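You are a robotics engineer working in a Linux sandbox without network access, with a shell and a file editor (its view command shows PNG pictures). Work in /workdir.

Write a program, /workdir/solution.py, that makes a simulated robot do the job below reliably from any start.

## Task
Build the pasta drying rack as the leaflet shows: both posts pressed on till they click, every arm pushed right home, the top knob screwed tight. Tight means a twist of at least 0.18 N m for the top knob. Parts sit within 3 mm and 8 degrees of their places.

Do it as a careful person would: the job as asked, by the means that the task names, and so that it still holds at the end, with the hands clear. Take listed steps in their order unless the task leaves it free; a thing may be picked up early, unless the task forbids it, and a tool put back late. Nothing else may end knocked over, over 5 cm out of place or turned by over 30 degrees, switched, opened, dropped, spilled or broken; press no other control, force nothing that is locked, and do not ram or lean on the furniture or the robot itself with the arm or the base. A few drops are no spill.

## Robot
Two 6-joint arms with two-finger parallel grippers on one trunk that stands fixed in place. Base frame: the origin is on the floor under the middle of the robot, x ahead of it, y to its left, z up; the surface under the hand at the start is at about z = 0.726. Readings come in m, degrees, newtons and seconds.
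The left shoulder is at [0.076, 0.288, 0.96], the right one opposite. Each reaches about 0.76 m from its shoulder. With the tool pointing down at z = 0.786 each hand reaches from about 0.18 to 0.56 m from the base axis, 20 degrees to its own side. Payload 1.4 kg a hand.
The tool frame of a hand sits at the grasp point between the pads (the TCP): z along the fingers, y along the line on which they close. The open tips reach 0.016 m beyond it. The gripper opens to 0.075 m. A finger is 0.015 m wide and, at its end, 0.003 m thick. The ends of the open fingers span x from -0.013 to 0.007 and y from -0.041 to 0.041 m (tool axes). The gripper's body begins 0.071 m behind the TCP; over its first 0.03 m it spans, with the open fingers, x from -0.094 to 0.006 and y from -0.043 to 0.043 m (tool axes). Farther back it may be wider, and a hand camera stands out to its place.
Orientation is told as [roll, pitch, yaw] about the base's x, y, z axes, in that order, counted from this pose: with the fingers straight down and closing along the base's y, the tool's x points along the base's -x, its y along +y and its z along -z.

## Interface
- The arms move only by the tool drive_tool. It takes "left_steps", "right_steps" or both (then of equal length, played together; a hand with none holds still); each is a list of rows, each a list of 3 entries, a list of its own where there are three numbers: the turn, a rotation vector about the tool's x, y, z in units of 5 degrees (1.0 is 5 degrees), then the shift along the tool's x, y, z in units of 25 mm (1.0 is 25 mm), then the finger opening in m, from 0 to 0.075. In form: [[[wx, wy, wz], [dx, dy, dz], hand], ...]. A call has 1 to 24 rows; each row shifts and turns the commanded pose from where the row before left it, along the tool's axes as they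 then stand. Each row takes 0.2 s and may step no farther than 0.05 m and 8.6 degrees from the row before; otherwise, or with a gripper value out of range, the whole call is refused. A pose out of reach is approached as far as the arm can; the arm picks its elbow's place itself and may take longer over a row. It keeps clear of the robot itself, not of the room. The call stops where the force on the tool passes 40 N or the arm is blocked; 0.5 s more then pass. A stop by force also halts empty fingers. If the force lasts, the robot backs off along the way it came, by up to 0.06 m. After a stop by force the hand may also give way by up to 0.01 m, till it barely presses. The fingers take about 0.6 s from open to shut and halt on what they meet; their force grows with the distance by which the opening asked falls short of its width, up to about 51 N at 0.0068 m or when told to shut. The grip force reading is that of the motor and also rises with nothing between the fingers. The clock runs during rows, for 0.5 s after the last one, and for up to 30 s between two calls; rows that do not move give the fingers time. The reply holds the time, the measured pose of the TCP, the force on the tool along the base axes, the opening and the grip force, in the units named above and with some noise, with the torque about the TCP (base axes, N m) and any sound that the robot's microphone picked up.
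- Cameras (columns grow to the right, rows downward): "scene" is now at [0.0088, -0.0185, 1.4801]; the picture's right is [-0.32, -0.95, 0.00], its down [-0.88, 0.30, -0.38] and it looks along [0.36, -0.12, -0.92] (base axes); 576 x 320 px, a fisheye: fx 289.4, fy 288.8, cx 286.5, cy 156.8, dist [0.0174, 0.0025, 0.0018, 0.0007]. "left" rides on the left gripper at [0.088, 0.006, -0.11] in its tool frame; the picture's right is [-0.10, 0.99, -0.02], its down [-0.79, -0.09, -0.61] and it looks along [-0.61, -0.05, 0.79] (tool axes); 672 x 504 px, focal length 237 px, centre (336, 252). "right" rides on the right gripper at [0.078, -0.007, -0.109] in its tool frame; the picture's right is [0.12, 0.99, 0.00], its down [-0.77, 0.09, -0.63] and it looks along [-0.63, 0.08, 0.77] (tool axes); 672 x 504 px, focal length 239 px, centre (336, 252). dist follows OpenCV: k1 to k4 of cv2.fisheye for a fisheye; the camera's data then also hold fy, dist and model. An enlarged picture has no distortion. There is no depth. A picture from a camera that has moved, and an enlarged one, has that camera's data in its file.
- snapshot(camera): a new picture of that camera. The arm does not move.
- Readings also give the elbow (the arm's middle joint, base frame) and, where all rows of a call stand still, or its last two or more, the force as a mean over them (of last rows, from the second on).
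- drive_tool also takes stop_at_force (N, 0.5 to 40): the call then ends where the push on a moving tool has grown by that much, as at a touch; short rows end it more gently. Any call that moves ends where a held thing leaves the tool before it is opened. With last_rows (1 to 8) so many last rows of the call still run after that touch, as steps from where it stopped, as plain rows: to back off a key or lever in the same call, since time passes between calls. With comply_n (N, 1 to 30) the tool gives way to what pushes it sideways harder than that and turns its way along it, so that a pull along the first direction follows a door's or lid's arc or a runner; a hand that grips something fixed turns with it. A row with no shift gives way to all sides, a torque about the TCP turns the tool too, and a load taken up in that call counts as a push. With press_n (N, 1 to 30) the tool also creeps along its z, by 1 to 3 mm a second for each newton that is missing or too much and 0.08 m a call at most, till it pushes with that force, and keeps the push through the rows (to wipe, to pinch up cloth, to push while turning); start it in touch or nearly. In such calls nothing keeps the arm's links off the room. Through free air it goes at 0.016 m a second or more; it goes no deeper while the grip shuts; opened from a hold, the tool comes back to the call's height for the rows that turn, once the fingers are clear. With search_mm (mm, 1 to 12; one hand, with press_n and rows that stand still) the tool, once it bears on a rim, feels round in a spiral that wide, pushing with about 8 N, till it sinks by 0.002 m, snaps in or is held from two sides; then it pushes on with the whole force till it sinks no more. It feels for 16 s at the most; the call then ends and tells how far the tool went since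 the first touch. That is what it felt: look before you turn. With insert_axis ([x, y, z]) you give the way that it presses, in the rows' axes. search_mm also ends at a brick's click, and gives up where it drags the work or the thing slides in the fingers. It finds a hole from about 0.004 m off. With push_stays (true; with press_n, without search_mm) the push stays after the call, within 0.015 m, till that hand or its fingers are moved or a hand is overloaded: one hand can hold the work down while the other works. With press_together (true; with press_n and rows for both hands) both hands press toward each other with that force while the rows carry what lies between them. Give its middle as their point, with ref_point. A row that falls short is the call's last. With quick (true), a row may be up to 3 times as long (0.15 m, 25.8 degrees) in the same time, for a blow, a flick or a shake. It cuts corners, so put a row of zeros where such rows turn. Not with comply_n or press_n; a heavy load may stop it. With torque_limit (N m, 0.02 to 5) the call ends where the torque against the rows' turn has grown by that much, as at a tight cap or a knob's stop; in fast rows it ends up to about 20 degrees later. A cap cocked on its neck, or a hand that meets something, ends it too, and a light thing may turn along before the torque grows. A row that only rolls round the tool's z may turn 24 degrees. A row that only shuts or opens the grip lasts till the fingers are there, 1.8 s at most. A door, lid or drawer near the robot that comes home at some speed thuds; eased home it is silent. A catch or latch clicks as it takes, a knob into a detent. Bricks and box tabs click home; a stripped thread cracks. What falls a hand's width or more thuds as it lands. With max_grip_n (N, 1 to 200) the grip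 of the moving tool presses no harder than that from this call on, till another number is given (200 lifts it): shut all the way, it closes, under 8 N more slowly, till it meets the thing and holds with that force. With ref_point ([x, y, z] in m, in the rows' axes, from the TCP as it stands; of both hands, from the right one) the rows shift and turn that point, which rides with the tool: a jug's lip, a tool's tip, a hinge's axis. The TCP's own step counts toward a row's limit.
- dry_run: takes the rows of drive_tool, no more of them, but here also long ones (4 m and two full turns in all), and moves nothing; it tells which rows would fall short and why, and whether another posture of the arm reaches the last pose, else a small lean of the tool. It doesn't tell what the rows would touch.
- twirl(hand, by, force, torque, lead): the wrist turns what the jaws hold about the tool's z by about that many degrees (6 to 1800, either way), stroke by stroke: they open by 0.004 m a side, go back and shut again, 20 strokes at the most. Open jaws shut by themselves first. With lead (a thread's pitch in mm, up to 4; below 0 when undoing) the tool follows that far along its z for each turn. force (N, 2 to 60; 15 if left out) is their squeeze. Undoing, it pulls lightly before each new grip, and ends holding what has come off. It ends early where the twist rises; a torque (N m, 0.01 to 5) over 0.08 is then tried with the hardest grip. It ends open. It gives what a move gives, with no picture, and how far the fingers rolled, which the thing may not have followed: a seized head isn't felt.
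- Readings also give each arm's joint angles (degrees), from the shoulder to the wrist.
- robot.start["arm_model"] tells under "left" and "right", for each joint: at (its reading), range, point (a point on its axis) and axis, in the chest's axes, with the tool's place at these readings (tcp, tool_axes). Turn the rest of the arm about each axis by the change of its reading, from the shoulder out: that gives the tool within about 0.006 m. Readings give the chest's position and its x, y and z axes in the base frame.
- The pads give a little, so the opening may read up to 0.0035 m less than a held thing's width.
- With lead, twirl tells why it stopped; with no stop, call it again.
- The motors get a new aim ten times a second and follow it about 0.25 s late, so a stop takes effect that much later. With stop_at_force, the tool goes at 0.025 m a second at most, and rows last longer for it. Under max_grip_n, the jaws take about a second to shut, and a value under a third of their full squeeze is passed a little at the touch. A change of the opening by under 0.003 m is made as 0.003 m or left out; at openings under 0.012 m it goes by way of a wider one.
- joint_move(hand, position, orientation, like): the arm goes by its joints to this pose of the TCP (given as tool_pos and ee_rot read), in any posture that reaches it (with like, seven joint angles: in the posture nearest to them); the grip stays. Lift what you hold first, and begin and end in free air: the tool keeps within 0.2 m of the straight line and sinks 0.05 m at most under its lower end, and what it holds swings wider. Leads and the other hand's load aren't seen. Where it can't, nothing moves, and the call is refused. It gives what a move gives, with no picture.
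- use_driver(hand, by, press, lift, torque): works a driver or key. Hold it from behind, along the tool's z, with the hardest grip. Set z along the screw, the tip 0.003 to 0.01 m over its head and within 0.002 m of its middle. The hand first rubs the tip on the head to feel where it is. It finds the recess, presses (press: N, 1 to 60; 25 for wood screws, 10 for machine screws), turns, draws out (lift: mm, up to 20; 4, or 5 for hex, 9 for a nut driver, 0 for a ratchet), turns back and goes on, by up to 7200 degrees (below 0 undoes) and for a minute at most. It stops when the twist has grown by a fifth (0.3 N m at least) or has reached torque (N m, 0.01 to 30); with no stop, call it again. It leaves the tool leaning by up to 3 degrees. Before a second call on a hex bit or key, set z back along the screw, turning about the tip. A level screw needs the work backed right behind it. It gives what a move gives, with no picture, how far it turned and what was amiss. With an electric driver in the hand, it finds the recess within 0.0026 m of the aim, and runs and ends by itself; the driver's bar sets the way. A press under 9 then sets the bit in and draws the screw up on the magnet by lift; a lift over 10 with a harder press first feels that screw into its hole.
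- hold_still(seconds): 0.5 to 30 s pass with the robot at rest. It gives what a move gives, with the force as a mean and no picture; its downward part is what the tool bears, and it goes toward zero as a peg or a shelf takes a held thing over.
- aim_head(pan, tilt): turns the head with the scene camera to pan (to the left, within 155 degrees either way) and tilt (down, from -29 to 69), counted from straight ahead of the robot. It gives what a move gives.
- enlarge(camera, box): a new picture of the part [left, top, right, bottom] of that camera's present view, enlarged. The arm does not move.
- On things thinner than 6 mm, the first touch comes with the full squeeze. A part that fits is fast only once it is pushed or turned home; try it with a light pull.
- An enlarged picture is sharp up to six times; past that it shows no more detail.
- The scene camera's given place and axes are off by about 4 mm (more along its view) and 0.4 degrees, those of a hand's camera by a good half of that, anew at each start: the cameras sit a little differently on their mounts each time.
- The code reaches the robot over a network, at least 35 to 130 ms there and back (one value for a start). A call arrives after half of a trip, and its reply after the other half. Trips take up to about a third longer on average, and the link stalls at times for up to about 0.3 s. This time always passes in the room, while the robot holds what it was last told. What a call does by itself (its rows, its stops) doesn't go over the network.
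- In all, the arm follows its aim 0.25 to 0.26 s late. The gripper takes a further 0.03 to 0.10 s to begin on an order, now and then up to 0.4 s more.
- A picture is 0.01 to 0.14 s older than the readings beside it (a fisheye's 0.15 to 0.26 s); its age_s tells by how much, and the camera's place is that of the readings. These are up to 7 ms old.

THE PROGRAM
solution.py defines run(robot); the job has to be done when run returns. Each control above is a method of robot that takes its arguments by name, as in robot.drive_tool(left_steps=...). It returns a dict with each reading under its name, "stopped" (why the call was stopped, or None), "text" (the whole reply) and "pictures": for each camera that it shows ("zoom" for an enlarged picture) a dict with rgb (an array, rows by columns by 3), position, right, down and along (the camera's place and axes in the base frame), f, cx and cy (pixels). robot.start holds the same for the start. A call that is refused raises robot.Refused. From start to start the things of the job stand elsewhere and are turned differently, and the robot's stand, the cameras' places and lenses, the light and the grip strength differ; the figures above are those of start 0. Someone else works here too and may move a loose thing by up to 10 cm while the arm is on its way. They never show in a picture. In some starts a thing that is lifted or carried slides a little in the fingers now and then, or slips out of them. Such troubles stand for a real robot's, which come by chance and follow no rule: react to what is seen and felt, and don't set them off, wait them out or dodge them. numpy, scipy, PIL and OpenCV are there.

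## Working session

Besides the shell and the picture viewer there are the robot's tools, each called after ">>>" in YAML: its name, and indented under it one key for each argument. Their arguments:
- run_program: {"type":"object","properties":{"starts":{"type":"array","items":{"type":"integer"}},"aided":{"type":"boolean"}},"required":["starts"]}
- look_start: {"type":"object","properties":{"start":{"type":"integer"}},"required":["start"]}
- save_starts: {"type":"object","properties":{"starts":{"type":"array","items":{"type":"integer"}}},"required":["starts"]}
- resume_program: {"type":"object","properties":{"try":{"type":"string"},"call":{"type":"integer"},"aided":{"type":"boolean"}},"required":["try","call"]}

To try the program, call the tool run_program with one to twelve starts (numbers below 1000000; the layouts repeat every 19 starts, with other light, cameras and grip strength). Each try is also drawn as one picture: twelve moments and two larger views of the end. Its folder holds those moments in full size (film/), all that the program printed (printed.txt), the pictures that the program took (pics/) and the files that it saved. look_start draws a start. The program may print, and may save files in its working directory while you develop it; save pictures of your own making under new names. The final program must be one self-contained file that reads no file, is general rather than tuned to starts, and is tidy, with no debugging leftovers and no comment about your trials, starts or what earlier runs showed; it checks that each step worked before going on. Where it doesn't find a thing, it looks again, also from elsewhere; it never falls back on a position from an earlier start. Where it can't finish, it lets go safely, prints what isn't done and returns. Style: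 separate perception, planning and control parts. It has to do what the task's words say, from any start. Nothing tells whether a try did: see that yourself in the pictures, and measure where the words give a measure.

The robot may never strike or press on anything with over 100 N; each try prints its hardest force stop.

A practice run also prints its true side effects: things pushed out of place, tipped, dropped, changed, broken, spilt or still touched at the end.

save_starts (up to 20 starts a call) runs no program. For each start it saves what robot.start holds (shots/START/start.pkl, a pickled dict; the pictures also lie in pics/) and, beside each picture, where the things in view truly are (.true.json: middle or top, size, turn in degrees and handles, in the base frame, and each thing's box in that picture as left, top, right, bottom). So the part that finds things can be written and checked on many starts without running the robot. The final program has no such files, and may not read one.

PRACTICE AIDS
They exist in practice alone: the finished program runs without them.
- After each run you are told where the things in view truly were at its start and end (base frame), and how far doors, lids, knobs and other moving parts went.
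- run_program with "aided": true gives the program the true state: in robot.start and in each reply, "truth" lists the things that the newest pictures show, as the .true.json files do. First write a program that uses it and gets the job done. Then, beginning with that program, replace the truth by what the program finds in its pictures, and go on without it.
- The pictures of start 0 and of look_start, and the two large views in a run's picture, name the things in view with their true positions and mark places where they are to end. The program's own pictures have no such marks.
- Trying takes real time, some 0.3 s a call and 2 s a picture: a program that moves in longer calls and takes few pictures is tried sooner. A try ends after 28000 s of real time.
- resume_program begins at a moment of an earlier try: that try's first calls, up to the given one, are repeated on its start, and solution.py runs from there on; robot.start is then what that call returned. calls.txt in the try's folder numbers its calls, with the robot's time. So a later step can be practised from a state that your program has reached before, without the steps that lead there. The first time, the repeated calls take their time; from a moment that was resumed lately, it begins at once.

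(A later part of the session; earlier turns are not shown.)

```bash
cd /workdir && ls && wc -l src/*.py && cat dev/mk && cat dev/t.py && cat src/j_job.py
```

```text
__pycache__
dev
pics
runs
shots
solution.py
src
start0
view
worlds
   212 src/a_geometry.py
   104 src/b_shapes.py
   170 src/c_parts.py
   178 src/c_world.py
   244 src/d_vision.py
   222 src/e_survey.py
   276 src/f_eyes.py
   370 src/g_planning.py
   193 src/h_control.py
   306 src/i_skills.py
   235 src/j_job.py
  2510 total
#!/bin/sh
cd /workdir; cat src/[a-z]_*.py dev/base.py dev/harness.py dev/steps.py ${1:-dev/t.py} > solution.py; python -m py_compile solution.py
def run(robot):
    job=DEV['job']=Job(Proxy(robot));_p=Job.prepare
    Job.prepare=lambda s:(_p(s),save(s,'cal'))
    job.work();job.leave();save(job,'end');say('undone:',job.undone())
# ======================================================================================
# The job
# ======================================================================================


class Job:
    """The leaflet's steps. Each does only what is still undone, so after any trouble the build is simply begun again."""

    def __init__(self, robot):
        self.world = World(robot.start)
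        self.link = Link(robot, self.world)
        self.planner = Planner(self.world)
        self.eyes = Eyes(self.link, self.world)
        self.control = Controller(self.link, self.world, self.planner)
        self.skills = Skills(self.world, self.eyes, self.planner, self.control)
        self.site = None

    def prepare(self):
        """Finds the work, and the errors of the arms and the cameras."""
        world = self.world
        for hand in world.hands:
            self.control.jump(hand, hand.solve(self.planner.rest_pose(hand)))
        self.eyes.aim(0)
        tiles = self.eyes.first_survey()
        if tiles is None:
            raise Trouble("the board and the foot aren't seen")
        sights = {hand: [] for hand in world.hands}
        for hand in world.hands:
            for joints in self.planner.lookouts(hand, 6):
                self.control.travel(hand, joints)
                view = self.eyes.sight(hand, 30)
                sights[hand] += [view] * (view is not None)
                hand.rezero()
            self.skills.rest(hand)
        result = self.eyes.calibrate(tiles, sights)
        log("calibrated", [len(v) for v in sights.values()], "%.1f" % result.cost, "scale %.4f" % (world.kit.mm / MM), *[(h.zero / DEG).round(1) for h in world.hands], self.eyes.missing())
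        self.search()
        self.site = self.planner.site()

    def provide(self, kind, errand, spoken_for=()):
        """A hold by which a loose part of this kind can be brought to a goal. If need be, one is first laid elsewhere."""
        world, sides = self.world, [hand.side for hand in errand.hands]
        for detours in range(5):
            parts = [part for part in world.loose(kind) if part not in spoken_for]
            parts.sort(key=lambda part: norm(part.middle - self.site[:3, 3]))
            parts = [part for part in parts if np.sign(place(inv(self.site), part.middle)[1]) in sides] or parts
            hold = self.planner.direct(parts, errand)
            cost = hold.cost if hold else np.inf
            detour = self.planner.detour(parts, errand, cost + 2) if cost > Planner.AWKWARD and detours < 4 else None
            if detour is None:
                break
            self.skills.relay(detour)
        if hold is None:
            raise Trouble(f"there is no {kind} that can be taken")
        return hold

    def place_foot(self):
        world = self.world
        if len(world.rack) == 1 and norm(world.foot.world[:2, 3] - self.site[:2, 3]) > 20 * MM:
            errand = Errand(world.hands, [self.site @ turn(2, yaw * DEG) for yaw in range(30, 360, 60)], HOVER * Z)
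            self.skills.relay(self.provide("foot", errand))

    def clear_site(self):
        """Lays aside the parts that would be out of reach under the rack's arms."""
        world = self.world
        for part in world.loose("knob") + world.loose("short post") + world.loose("hub"):
            if norm((part.middle - world.foot.middle)[:2]) < 0.175:
                hold = self.planner.choose(part, self.planner.aside(part, part.world, world.hands), MOVING[part.kind])
                if hold:
                    self.skills.relay(hold)

    def stack(self, kind, under):
        """Sets a post, a hub or the knob on the part under it, and brings it home."""
        world, skills = self.world, self.skills
        if not world.on(under, kind):
            errand = Errand.onto(under, kind, world.kit.seats(kind, under.kind), world.hands)
            hold = self.provide(kind, errand)
            skills.pick(hold)
            mate = skills.present(hold.hand, under, errand)
            skills.enter(mate)
            self.seat(mate, False)
        part, = world.on(under, kind)
        if not part.home:
            self.seat(*skills.regrasp({part: world.hands}), True)
        if not part.home:
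            raise Trouble(f"the {kind} doesn't go home")
        return part

    def seat(self, mate, again):
        """A knob has to be tight, and a post has to click, unless it stays right down under a second hard push."""
        part, skills = mate.part, self.skills
        if part.kind == "knob":
            sure, force = skills.screw(mate), 0
        else:
            force = skills.push(mate, 8 if part.kind == "hub" else 34)
            sure = part.clicked or part.kind == "hub"
        skills.gauge(mate)
        part.home = part.offset[2] < skills.HOME if sure else again and force >= 30 and part.offset[2] < skills.HOME / 2
        save(self, part.kind[:4] + str(len(self.world.rack)))

    def face(self, hub, hole):
        """Turns the rack on its site until this hole faces the left hand."""
        for _ in range(5):
            angle = wrap(heading(self.site[:3, 1]) - heading(hub.world[:3, 0]) - hole * np.pi / 3)
            slide = (self.site - hub.world)[:3, 3] * (1, 1, 0)
            log("face", angle / DEG, slide / MM)
            if abs(angle) < 6 * DEG and norm(slide) < 25 * MM:
                return
            slide *= min(1, 30 * MM / norm(slide))
            goals = [shift(slide) @ hub.world @ turn(2, np.clip(angle, -most * DEG, most * DEG)) for most in (70, 35)]
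            hold = self.planner.choose(hub, Errand(self.world.hands, goals, costs=(0, 5)), PRESSING["hub"])
            if hold is None:
                return
            self.skills.swing(hold)
            self.skills.rest(hold.hand)

    def fetch_arms(self, hub, errands):
        """Has each of these hands bring an arm before its hole. They pick them up at once where there is room."""
        holds = {}
        for hand, errand in errands.items():
            if not hand.held:
                holds[hand] = self.provide("arm", errand, [hold.part for hold in holds.values()])
        if len(holds) == 2 and sum(hand.side * hold.part.middle[1] for hand, hold in holds.items()) > 0.22:
            self.skills.pick(*holds.values())
        for hand in holds:
            if not hand.held:
                self.skills.rest(self.world.other(hand))
                self.skills.pick(holds[hand])
        return [self.skills.present(hand, hub, errand) for hand, errand in errands.items()]

    def pair(self, hub, first):
        """Pushes arms into two opposite holes at once, so that each hand bears the push of the other."""
        world, skills = self.world, self.skills
        self.face(hub, first)
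        errands, started = {}, {}
        for hand, hole in zip(world.hands, (first, (first + 3) % 6)):
            if world.arm_in(hub, hole):
                started[world.arm_in(hub, hole)] = [hand]
            else:
                seats = [world.kit.seats("arm", "hub")[hole] @ turn(2, spin * DEG) for spin in (0, -10, 10)]
                errands[hand] = Errand.onto(hub, "arm", seats, [hand])
        mates = self.fetch_arms(hub, errands)
        for mate in mates:
            skills.enter(mate)
        mates += skills.regrasp(started)
        stalled = skills.work_in(mates, 16 if errands else 22)
        skills.gauge(*mates)
        for mate in mates:
            mate.part.home = stalled and mate.part.offset[2] < skills.HOME
        log("pair", stalled, *[(mate.part.offset / units(1, 1)).round(1) for mate in mates])
        save(self, "pair%d" % len(world.rack))

    def fill(self, hub):
        """Gives a hub its six arms."""
        world = self.world
        for _ in range(7):
            arms = [world.arm_in(hub, hole) for hole in range(6)]
            holes = [hole for hole in range(6) if not all(arm and arm.home for arm in arms[hole % 3::3])]
            if not holes:
                return
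            if len(world.rack) == 3:
                self.clear_site()
            self.pair(hub, min(holes, key=lambda k: angle_between((hub.world @ world.kit.mouth(k))[:3, 2], self.site[:3, 1])))
        raise Trouble("an arm doesn't go home")

    def build(self):
        self.place_foot()
        post = self.stack("long post", self.world.foot)
        self.fill(self.stack("hub", post))
        stub = self.stack("short post", post)
        self.fill(self.stack("hub", stub))
        self.stack("knob", stub)

    def search(self):
        """Looks for parts that are missing: with the head turned, and then from the hands."""
        world, eyes = self.world, self.eyes
        if eyes.missing():
            for pan in (30, -30):
                eyes.aim(pan)
                eyes.complete(Survey(world, eyes.tiles()))
            eyes.aim(0)
        for hand in world.hands:
            for joints in self.planner.lookouts(hand, 4) if eyes.missing() and not hand.held else ():
                self.control.travel(hand, joints)
                view = eyes.sight(hand)
                if view:
                    eyes.complete(Survey(world, view[:1]))
            self.skills.rest(hand)

    def recover(self, keep):
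        """Gets the hands clear and finds out how things stand. With keep, a hand may hold on to a drying arm."""
        self.planner.failed += self.skills.latest
        self.skills.latest = []
        for hand in self.world.hands:
            if hand.held or not self.skills.resting(hand):
                self.skills.free(hand, keep and hand.held is not None and hand.held.kind == "arm")
        self.skills.rest(*self.world.hands)
        self.eyes.resurvey()
        self.search()
        log("recovered", self.eyes.missing())

    def undone(self):
        counts = {kind: count - sum(p.kind == kind and p.home for p in self.world.parts) for kind, count in Kit.COUNT.items()}
        return ", ".join(f"{count} x {kind}" for kind, count in counts.items() if count and kind != "foot")

    def work(self):
        """Builds the rack, taking stock after each trouble. Gives up when troubles go on without any headway."""
        setbacks, before = 0, None
        while setbacks < 7:
            try:
                if self.site is None:
                    self.prepare()
                elif setbacks:
                    self.recover(setbacks == 1)
                self.build()
                return
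            except (Trouble, ValueError) as trouble:
                say("Trouble:", trouble if isinstance(trouble, Trouble) else __import__("traceback").format_exc())
                save(self, "trouble%d" % DEV["n"])
                setbacks, before = 1 + setbacks * (self.undone() == before), self.undone()

    def leave(self):
        """Lets go of everything and takes the hands out of the way."""
        for hand in self.world.hands:
            with contextlib.suppress(Trouble, ValueError):
                if hand.held or not self.skills.resting(hand):
                    self.skills.free(hand, False)
                self.skills.rest(hand)


def run(robot):
    job = Job(robot)
    job.work()
    job.leave()
    print(f"Not done, still to be fitted: {job.undone()}." if job.undone() else "The rack is built.")
```

```bash
cd /workdir && cat src/i_skills.py
```

```text
# ======================================================================================
# Control: handling single parts
# ======================================================================================


class Skills:
    """Steps that move and look in turn. Each raises Trouble if it didn't work."""

    HOME, STROKE, TWIST, IDLE_TWIST = 2.2 * MM, 90 * DEG, 0.26, 0.1

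    def __init__(self, world, eyes, planner, control):
        self.world, self.eyes, self.planner, self.control = world, eyes, planner, control
        self.latest = []

    def move(self, hand, T):
        hand.tool.local = np.eye(4)
        self.control.travel(hand, hand.solve(T))

    def resting(self, hand):
        return norm(difference(hand.tool.world, self.planner.rest_pose(hand))[:3]) < 0.03

    def rest(self, *hands):
        for hand in hands:
            if not self.resting(hand):
                self.move(hand, self.planner.rest_pose(hand))

    def take(self, *holds):
        """Closes the fingers on loose parts, or on parts of the rack."""
        busy, self.latest = [hold.hand for hold in holds], list(holds)
        self.rest(*(hand for hand in self.world.hands if hand not in busy and not hand.held))
        for hold in holds:
            log("hold", hold.part.kind, hold.hand.name, "%.1f" % hold.cost, mm(hold.grasp)[2], "tilt %.0f" % (np.arctan2(-hold.grasp[2, 0], hold.grasp[2, 2]) / DEG % 360), "%.0f" % (hold.opening / MM), hold.part.middle)
            hold.part.world, hold.hand.opening = hold.origin, hold.opening
            self.move(hold.hand, hover(hold.part, hold.origin @ hold.grasp))
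        if holds[0].part.parent:
            self.check(busy)
        goals = {}
        for hold in holds:
            part = hold.part
            if part.parent is None and not self.eyes.locate(hold.hand, part):
                raise Trouble(f"the {part.kind} isn't where it was")
            goals[hold.hand] = part.world @ (np.eye(4) if part.kind == "hub" else respun(part.world, hold.origin)) @ hold.grasp
        self.control.glide(goals)
        self.control.settle(goals, units((1.5, 1, 1.5), 2))
        self.control.grip({hand: 0 for hand in goals})
        log("take", part.kind, *[(mm(inv(T) @ hand.tool.world), hand.width) for hand, T in goals.items()])
        missed = [hold for hold in holds if not self.grips(hold.hand, hold.part)]
        if missed:
            self.latest = missed
            raise Trouble(f"the fingers missed the {part.kind}")

    def grips(self, hand, part):
        """Whether the fingers stand as they do on this part. The pads give more on a wide, round one."""
        width = CARRYING[part.kind].width * self.world.kit.mm
        return 0.85 * width - 2 * MM < hand.width < width + 2 * MM

    def let_go(self, *hands):
        self.control.grip({hand: min(Hand.OPEN, hand.width + 16 * MM) for hand in hands})
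        for hand in hands:
            hand.held = hand.mate = None
        self.control.glide({hand: self.planner.retreat(hand) for hand in hands})

    def pick(self, *holds):
        if holds:
            self.take(*holds)
            for hold in holds:
                hold.hand.carry(hold.part)
            self.control.glide({hold.hand: shift(HOVER * Z) @ hold.hand.tool.world for hold in holds})
        for hold in holds:
            self.inspect(hold.hand)

    def inspect(self, hand):
        if not self.grips(hand, hand.held) or not self.eyes.in_hand(hand):
            raise Trouble(f"the {hand.held.kind} has slipped")

    def put_down(self, hand, goal):
        part = hand.held
        tool_at = lambda height: shift(height * Z) @ goal @ inv(part.local)
        unload = {hand: np.r_[-9.81 * Kit.MASS[part.kind] * Z, 0 * Z]}
        self.move(hand, tool_at(HOVER))
        if hand.width < 4 * MM:
            raise Trouble(f"the {part.kind} has slipped")
        self.eyes.in_hand(hand)
        self.control.glide({hand: tool_at(5 * MM)})
        self.control.settle({hand: tool_at(3 * MM)}, tries=3)
        self.control.press({hand: tool_at(-3 * MM)}, unload)
        self.control.press({hand: hand.tool.world}, unload)
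        part.attach(None)
        part.world = goal
        self.let_go(hand)

    def relay(self, hold):
        """Lays a loose part elsewhere."""
        self.pick(hold)
        self.put_down(hold.hand, hold.goal)
        if not self.eyes.locate(hold.hand, hold.part, 3):
            raise Trouble(f"the {hold.part.kind} isn't where it was put")

    def check(self, hands, across=2):
        if not self.eyes.rack(hands, across):
            raise Trouble("the rack isn't as it was")

    def look(self, mate, across=2):
        if not self.grips(mate.hand, mate.part):
            raise Trouble(f"the {mate.part.kind} has slipped")
        if not self.eyes.mating(mate, across):
            self.inspect(mate.hand)
            if not self.eyes.mating(mate, 6):
                raise Trouble(f"the {mate.part.kind} and its seat aren't both seen")

    def align(self, mate):
        """Brings a held part onto the axis of its seat, just short of touching."""
        self.control.glide({mate.hand: mate.tool_at(mate.entry + 6 * MM)})
        for gap_mm in (3, 2, 2, 2):
            self.control.settle({mate.hand: mate.tool_at(mate.entry + gap_mm * MM)}, units((0.6, 0.6, 1.2), 2))
            self.look(mate)
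            if norm(mate.offset[:2]) < 0.8 * MM and norm(mate.offset[3:]) < 2.5 * DEG:
                break

    def lean(self, mates, force, ahead, spin=0, twist=0):
        goals = {mate.hand: mate.tool_at(max(mate.height - ahead, min(mate.height, -3 * MM)), spin) for mate in mates}
        done = self.control.press(goals, {mate.hand: -np.kron((force, twist), mate.home[:3, 2]) for mate in mates})
        log("lean", force, done, *[(mate.offset / units(1, 1)).round(1) for mate in mates], *[mate.hand.force for mate in mates])
        return done

    def present(self, hand, under, errand):
        """Brings the held part before a seat on the part under it. Returns the two as a mate."""
        goal = self.planner.best_goal(hand, errand)
        if goal is None:
            raise Trouble(f"the {hand.held.kind} can't be brought to its seat as it is held")
        mate = Mate(hand, under, errand.seats[[T is goal for T in errand.goals].index(True)])
        self.move(hand, mate.tool_at(mate.entry + STAND_OFF))
        self.inspect(hand)
        return mate

    def enter(self, mate):
        """Starts a part into its seat with a light push and a twist to and fro."""
        hand, hand.mate = mate.hand, mate
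        depth, force, wiggle = {"arm": (3.2 * MM, 1.5, 0), "knob": (3.5 * MM, 3, 25 * DEG)}.get(mate.part.kind, (5 * MM, 4, 2 * DEG))
        self.look(mate)
        for _ in range(4):
            self.align(mate)
            for _ in range(3):
                if mate.height > mate.entry - 2 * MM:
                    step = self.control.correction(hand, mate.tool_at(mate.height - 2.5 * MM), units((0.6, 0.6, 0.8), 2))[-1]
                    self.control.tap({hand: step}, False)
                    log("creep", (mate.offset / units(1, 1)).round(1))
            for _ in range(2):
                for share, spin in ((0, 0), (0.5, wiggle), (1, -wiggle)):
                    if mate.height > mate.entry - depth - 1.5 * MM:
                        self.lean([mate], share * force, 3 * MM, spin)
                self.lean([mate], 0, 0, mate.offset[5])
                self.look(mate, 3)
                if mate.height < mate.entry - depth:
                    hand.origin = None
                    return
        raise Trouble(f"the {mate.part.kind} doesn't go in")

    def push(self, mate, most):
        """Pushes a part along its axis, harder whenever it hardly moves, till it clicks. Returns the force that it came to."""
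        force, borne = 2, 0
        with contextlib.suppress(Trouble):
            for _ in range(40):
                before = mate.height
                if force > most or mate.part.clicked or before < -12 * MM or not self.lean([mate], force, 4 * MM if force < 8 else 2 * MM):
                    break
                force, borne = force + 4 * (before - mate.height < 1.5 * MM), force
            for share in (0.5, 0):
                self.lean([mate], share * borne, 0)
        return borne

    def work_in(self, mates, most):
        """Pushes two opposite arms toward each other and twists them to and fro. Tells whether they stopped under a firm push."""
        force, left, stalled = 12, [np.inf, np.inf], False
        for share in (0.3, 0.65):
            self.lean(mates, share * force, 2 * MM)
        while not stalled and len(left) < 14 and force > 5 and np.ptp([mate.height for mate in mates]) < 25 * MM:
            if all(self.lean(mates, force, 2 * MM, spin * DEG) for spin in (10, -10)):
                left.append(sum(mate.height for mate in mates))
                force, stalled = min(force + 1, most), left[-3] - left[-1] < 2 * MM or left[-2] < -5 * MM
            else:
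                force = most = force - 2
        for share in (0.8, 0.4, 0):
            self.lean(mates, share * force, 0)
        return stalled and force >= 10

    def wind_back(self, mate):
        """Opens the fingers round the knob and swings them back for a new stroke. Returns how far the rack has turned."""
        hand, knob, foot = mate.hand, mate.part, self.world.foot
        facing = lambda: inv(mate.under.world) @ frame(mate.home[:3, 2], mate.home[:3, 3] - hand.kinematics.base, mate.home[:3, 3])
        height, before = mate.height, foot.world
        self.control.grip({hand: hand.width + 14 * MM})
        mate.seat, knob.local = facing(), inv(self.planner.screwing_grasp())
        self.control.glide({hand: mate.tool_at(height, self.STROKE / 2)}, 0.6)
        knob.parent, knob.seat, knob.local = mate.under, mate.seat, mate.seat @ shift(height * Z)
        self.check([hand], 3)
        mate.seat = facing()
        return difference(foot.world, before)[5]

    def regrip(self, mate, spin):
        hand, knob = mate.hand, mate.part
        knob.world = mate.home @ shift(mate.height * Z) @ turn(2, spin)
        goal = {hand: knob.world @ self.planner.screwing_grasp()}
        if spin != self.STROKE / 2:
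            self.control.glide(goal)
        self.control.settle(goal, units((1.5, 1, 1.5), 2), 3)
        self.control.grip({hand: 0})
        knob.attach(hand.tool)
        if not self.grips(hand, knob):
            raise Trouble("the fingers missed the knob")

    def screw(self, mate):
        """Runs the knob down until it sinks no more or the rack turns with it, and then tightens it. Tells whether it is tight."""
        idle, heights, forces = [], [np.inf] * 5, [16, 18, 20]
        while forces and len(idle) < 45:
            turned = self.wind_back(mate)
            heights.append(mate.height)
            if idle and (abs(turned) > 6 * DEG or heights[-6] - heights[-1] < 0.3 * MM):
                self.regrip(mate, 30 * DEG)
                if self.tighten(mate, forces.pop(0), np.median(idle + [self.IDLE_TWIST] * 3)):
                    return True
            else:
                self.regrip(mate, self.STROKE / 2)
                self.lean([mate], 3, 0.5 * MM, -self.STROKE / 2)
                idle.append(mate.hand.torque[2])
                self.lean([mate], 0, 0, mate.offset[5])
        return False

    def tighten(self, mate, force, idle):
        """Bears down so that the rack can't turn, and turns the knob on until the twist has grown enough over the idle one.

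        The joints' friction shows in that reading too, so it is believed only after a good way.
        """
        twists, tight = [], False
        for share in (0.3, 0.65, 1):
            self.lean([mate], share * force, 0, mate.offset[5])
        for spin in range(26, -40, -4):
            if not tight and self.lean([mate], force, 0, spin * DEG, 0.8 * self.TWIST):
                twists.append(mate.hand.torque[2] - idle)
                tight = len(twists) >= 7 and np.mean(twists[-3:]) >= self.TWIST
        log("tighten", force, idle, np.round(twists, 2))
        for share in (1, 0.65, 0.3, 0):
            self.lean([mate], share * force, 0, mate.offset[5])
        return tight

    def release(self, *mates):
        for mate in mates:
            part, height = mate.part, np.clip(mate.height, 0, mate.entry)
            part.parent, part.seat, part.local = mate.under, mate.seat, mate.seat @ shift(height * Z)
        self.let_go(*(mate.hand for mate in mates))

    def gauge(self, *mates):
        """Lets go of parts in their seats, measures how deep they sit, and takes the hands away."""
        hands = [mate.hand for mate in mates]
        self.release(*mates)
        self.check(hands, 4)
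        self.rest(*hands)
        if not all(mate.part.gauged and mate.part.offset[2] < self.HOME for mate in mates):
            self.check([])

    def seize(self, *holds):
        """Takes hold of parts that are in their seats. Returns them as mates."""
        self.take(*holds)
        for hold in holds:
            part, under = hold.part, hold.part.parent
            seat = part.seat @ respun(part.seat, part.local)
            hold.hand.carry(part)
            hold.hand.mate, hold.hand.origin = Mate(hold.hand, under, seat), None
        return [hold.hand.mate for hold in holds]

    def regrasp(self, parts):
        """Takes hold of each of these parts in its seat, with one of the hands given for it."""
        holds = [self.planner.choose(part, Errand(hands, [part.world]), PRESSING[part.kind]) for part, hands in parts.items()]
        if None in holds:
            raise Trouble("a part of the rack can't be reached")
        return self.seize(*holds) if holds else []

    def swing(self, hold):
        """Turns and slides the whole rack by one of its hubs."""
        hand, hub, foot = hold.hand, hold.part, self.world.foot
        mate, = self.seize(hold)
        start = hub.world
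        self.control.glide({hand: hold.goal @ inv(hub.local)}, 0.4)
        self.control.settle({hand: hold.goal @ inv(hub.local)}, units(3, 2), 3)
        self.control.press({hand: hand.tool.world}, {hand: np.zeros(6)})
        went = difference(hub.world, start)
        foot.world = shift(*went[:2], 0) @ foot.world @ turn(2, went[5])
        hub.world = mate.home
        self.release(mate)
        self.check([hand], 5)

    def free(self, hand, keep):
        """Draws a hand back after a trouble. A part in its seat is left there, and any other is laid down unless it is to be kept."""
        part, mate = hand.held, hand.mate
        self.control.press({hand: hand.tool.world}, {hand: np.zeros(6)})
        if part is None or hand.width < 4 * MM:
            self.world.parts = [other for other in self.world.parts if other is not part]
            self.let_go(hand)
        elif hand.origin is None:
            self.release(mate)
        else:
            if mate:
                self.control.glide({hand: shift((mate.entry + STAND_OFF - mate.height) * mate.home[:3, 2]) @ hand.tool.world}, 0.1)
                hand.mate = None
            if not keep:
                self.put_down(hand, self.planner.way_back(hand))
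```

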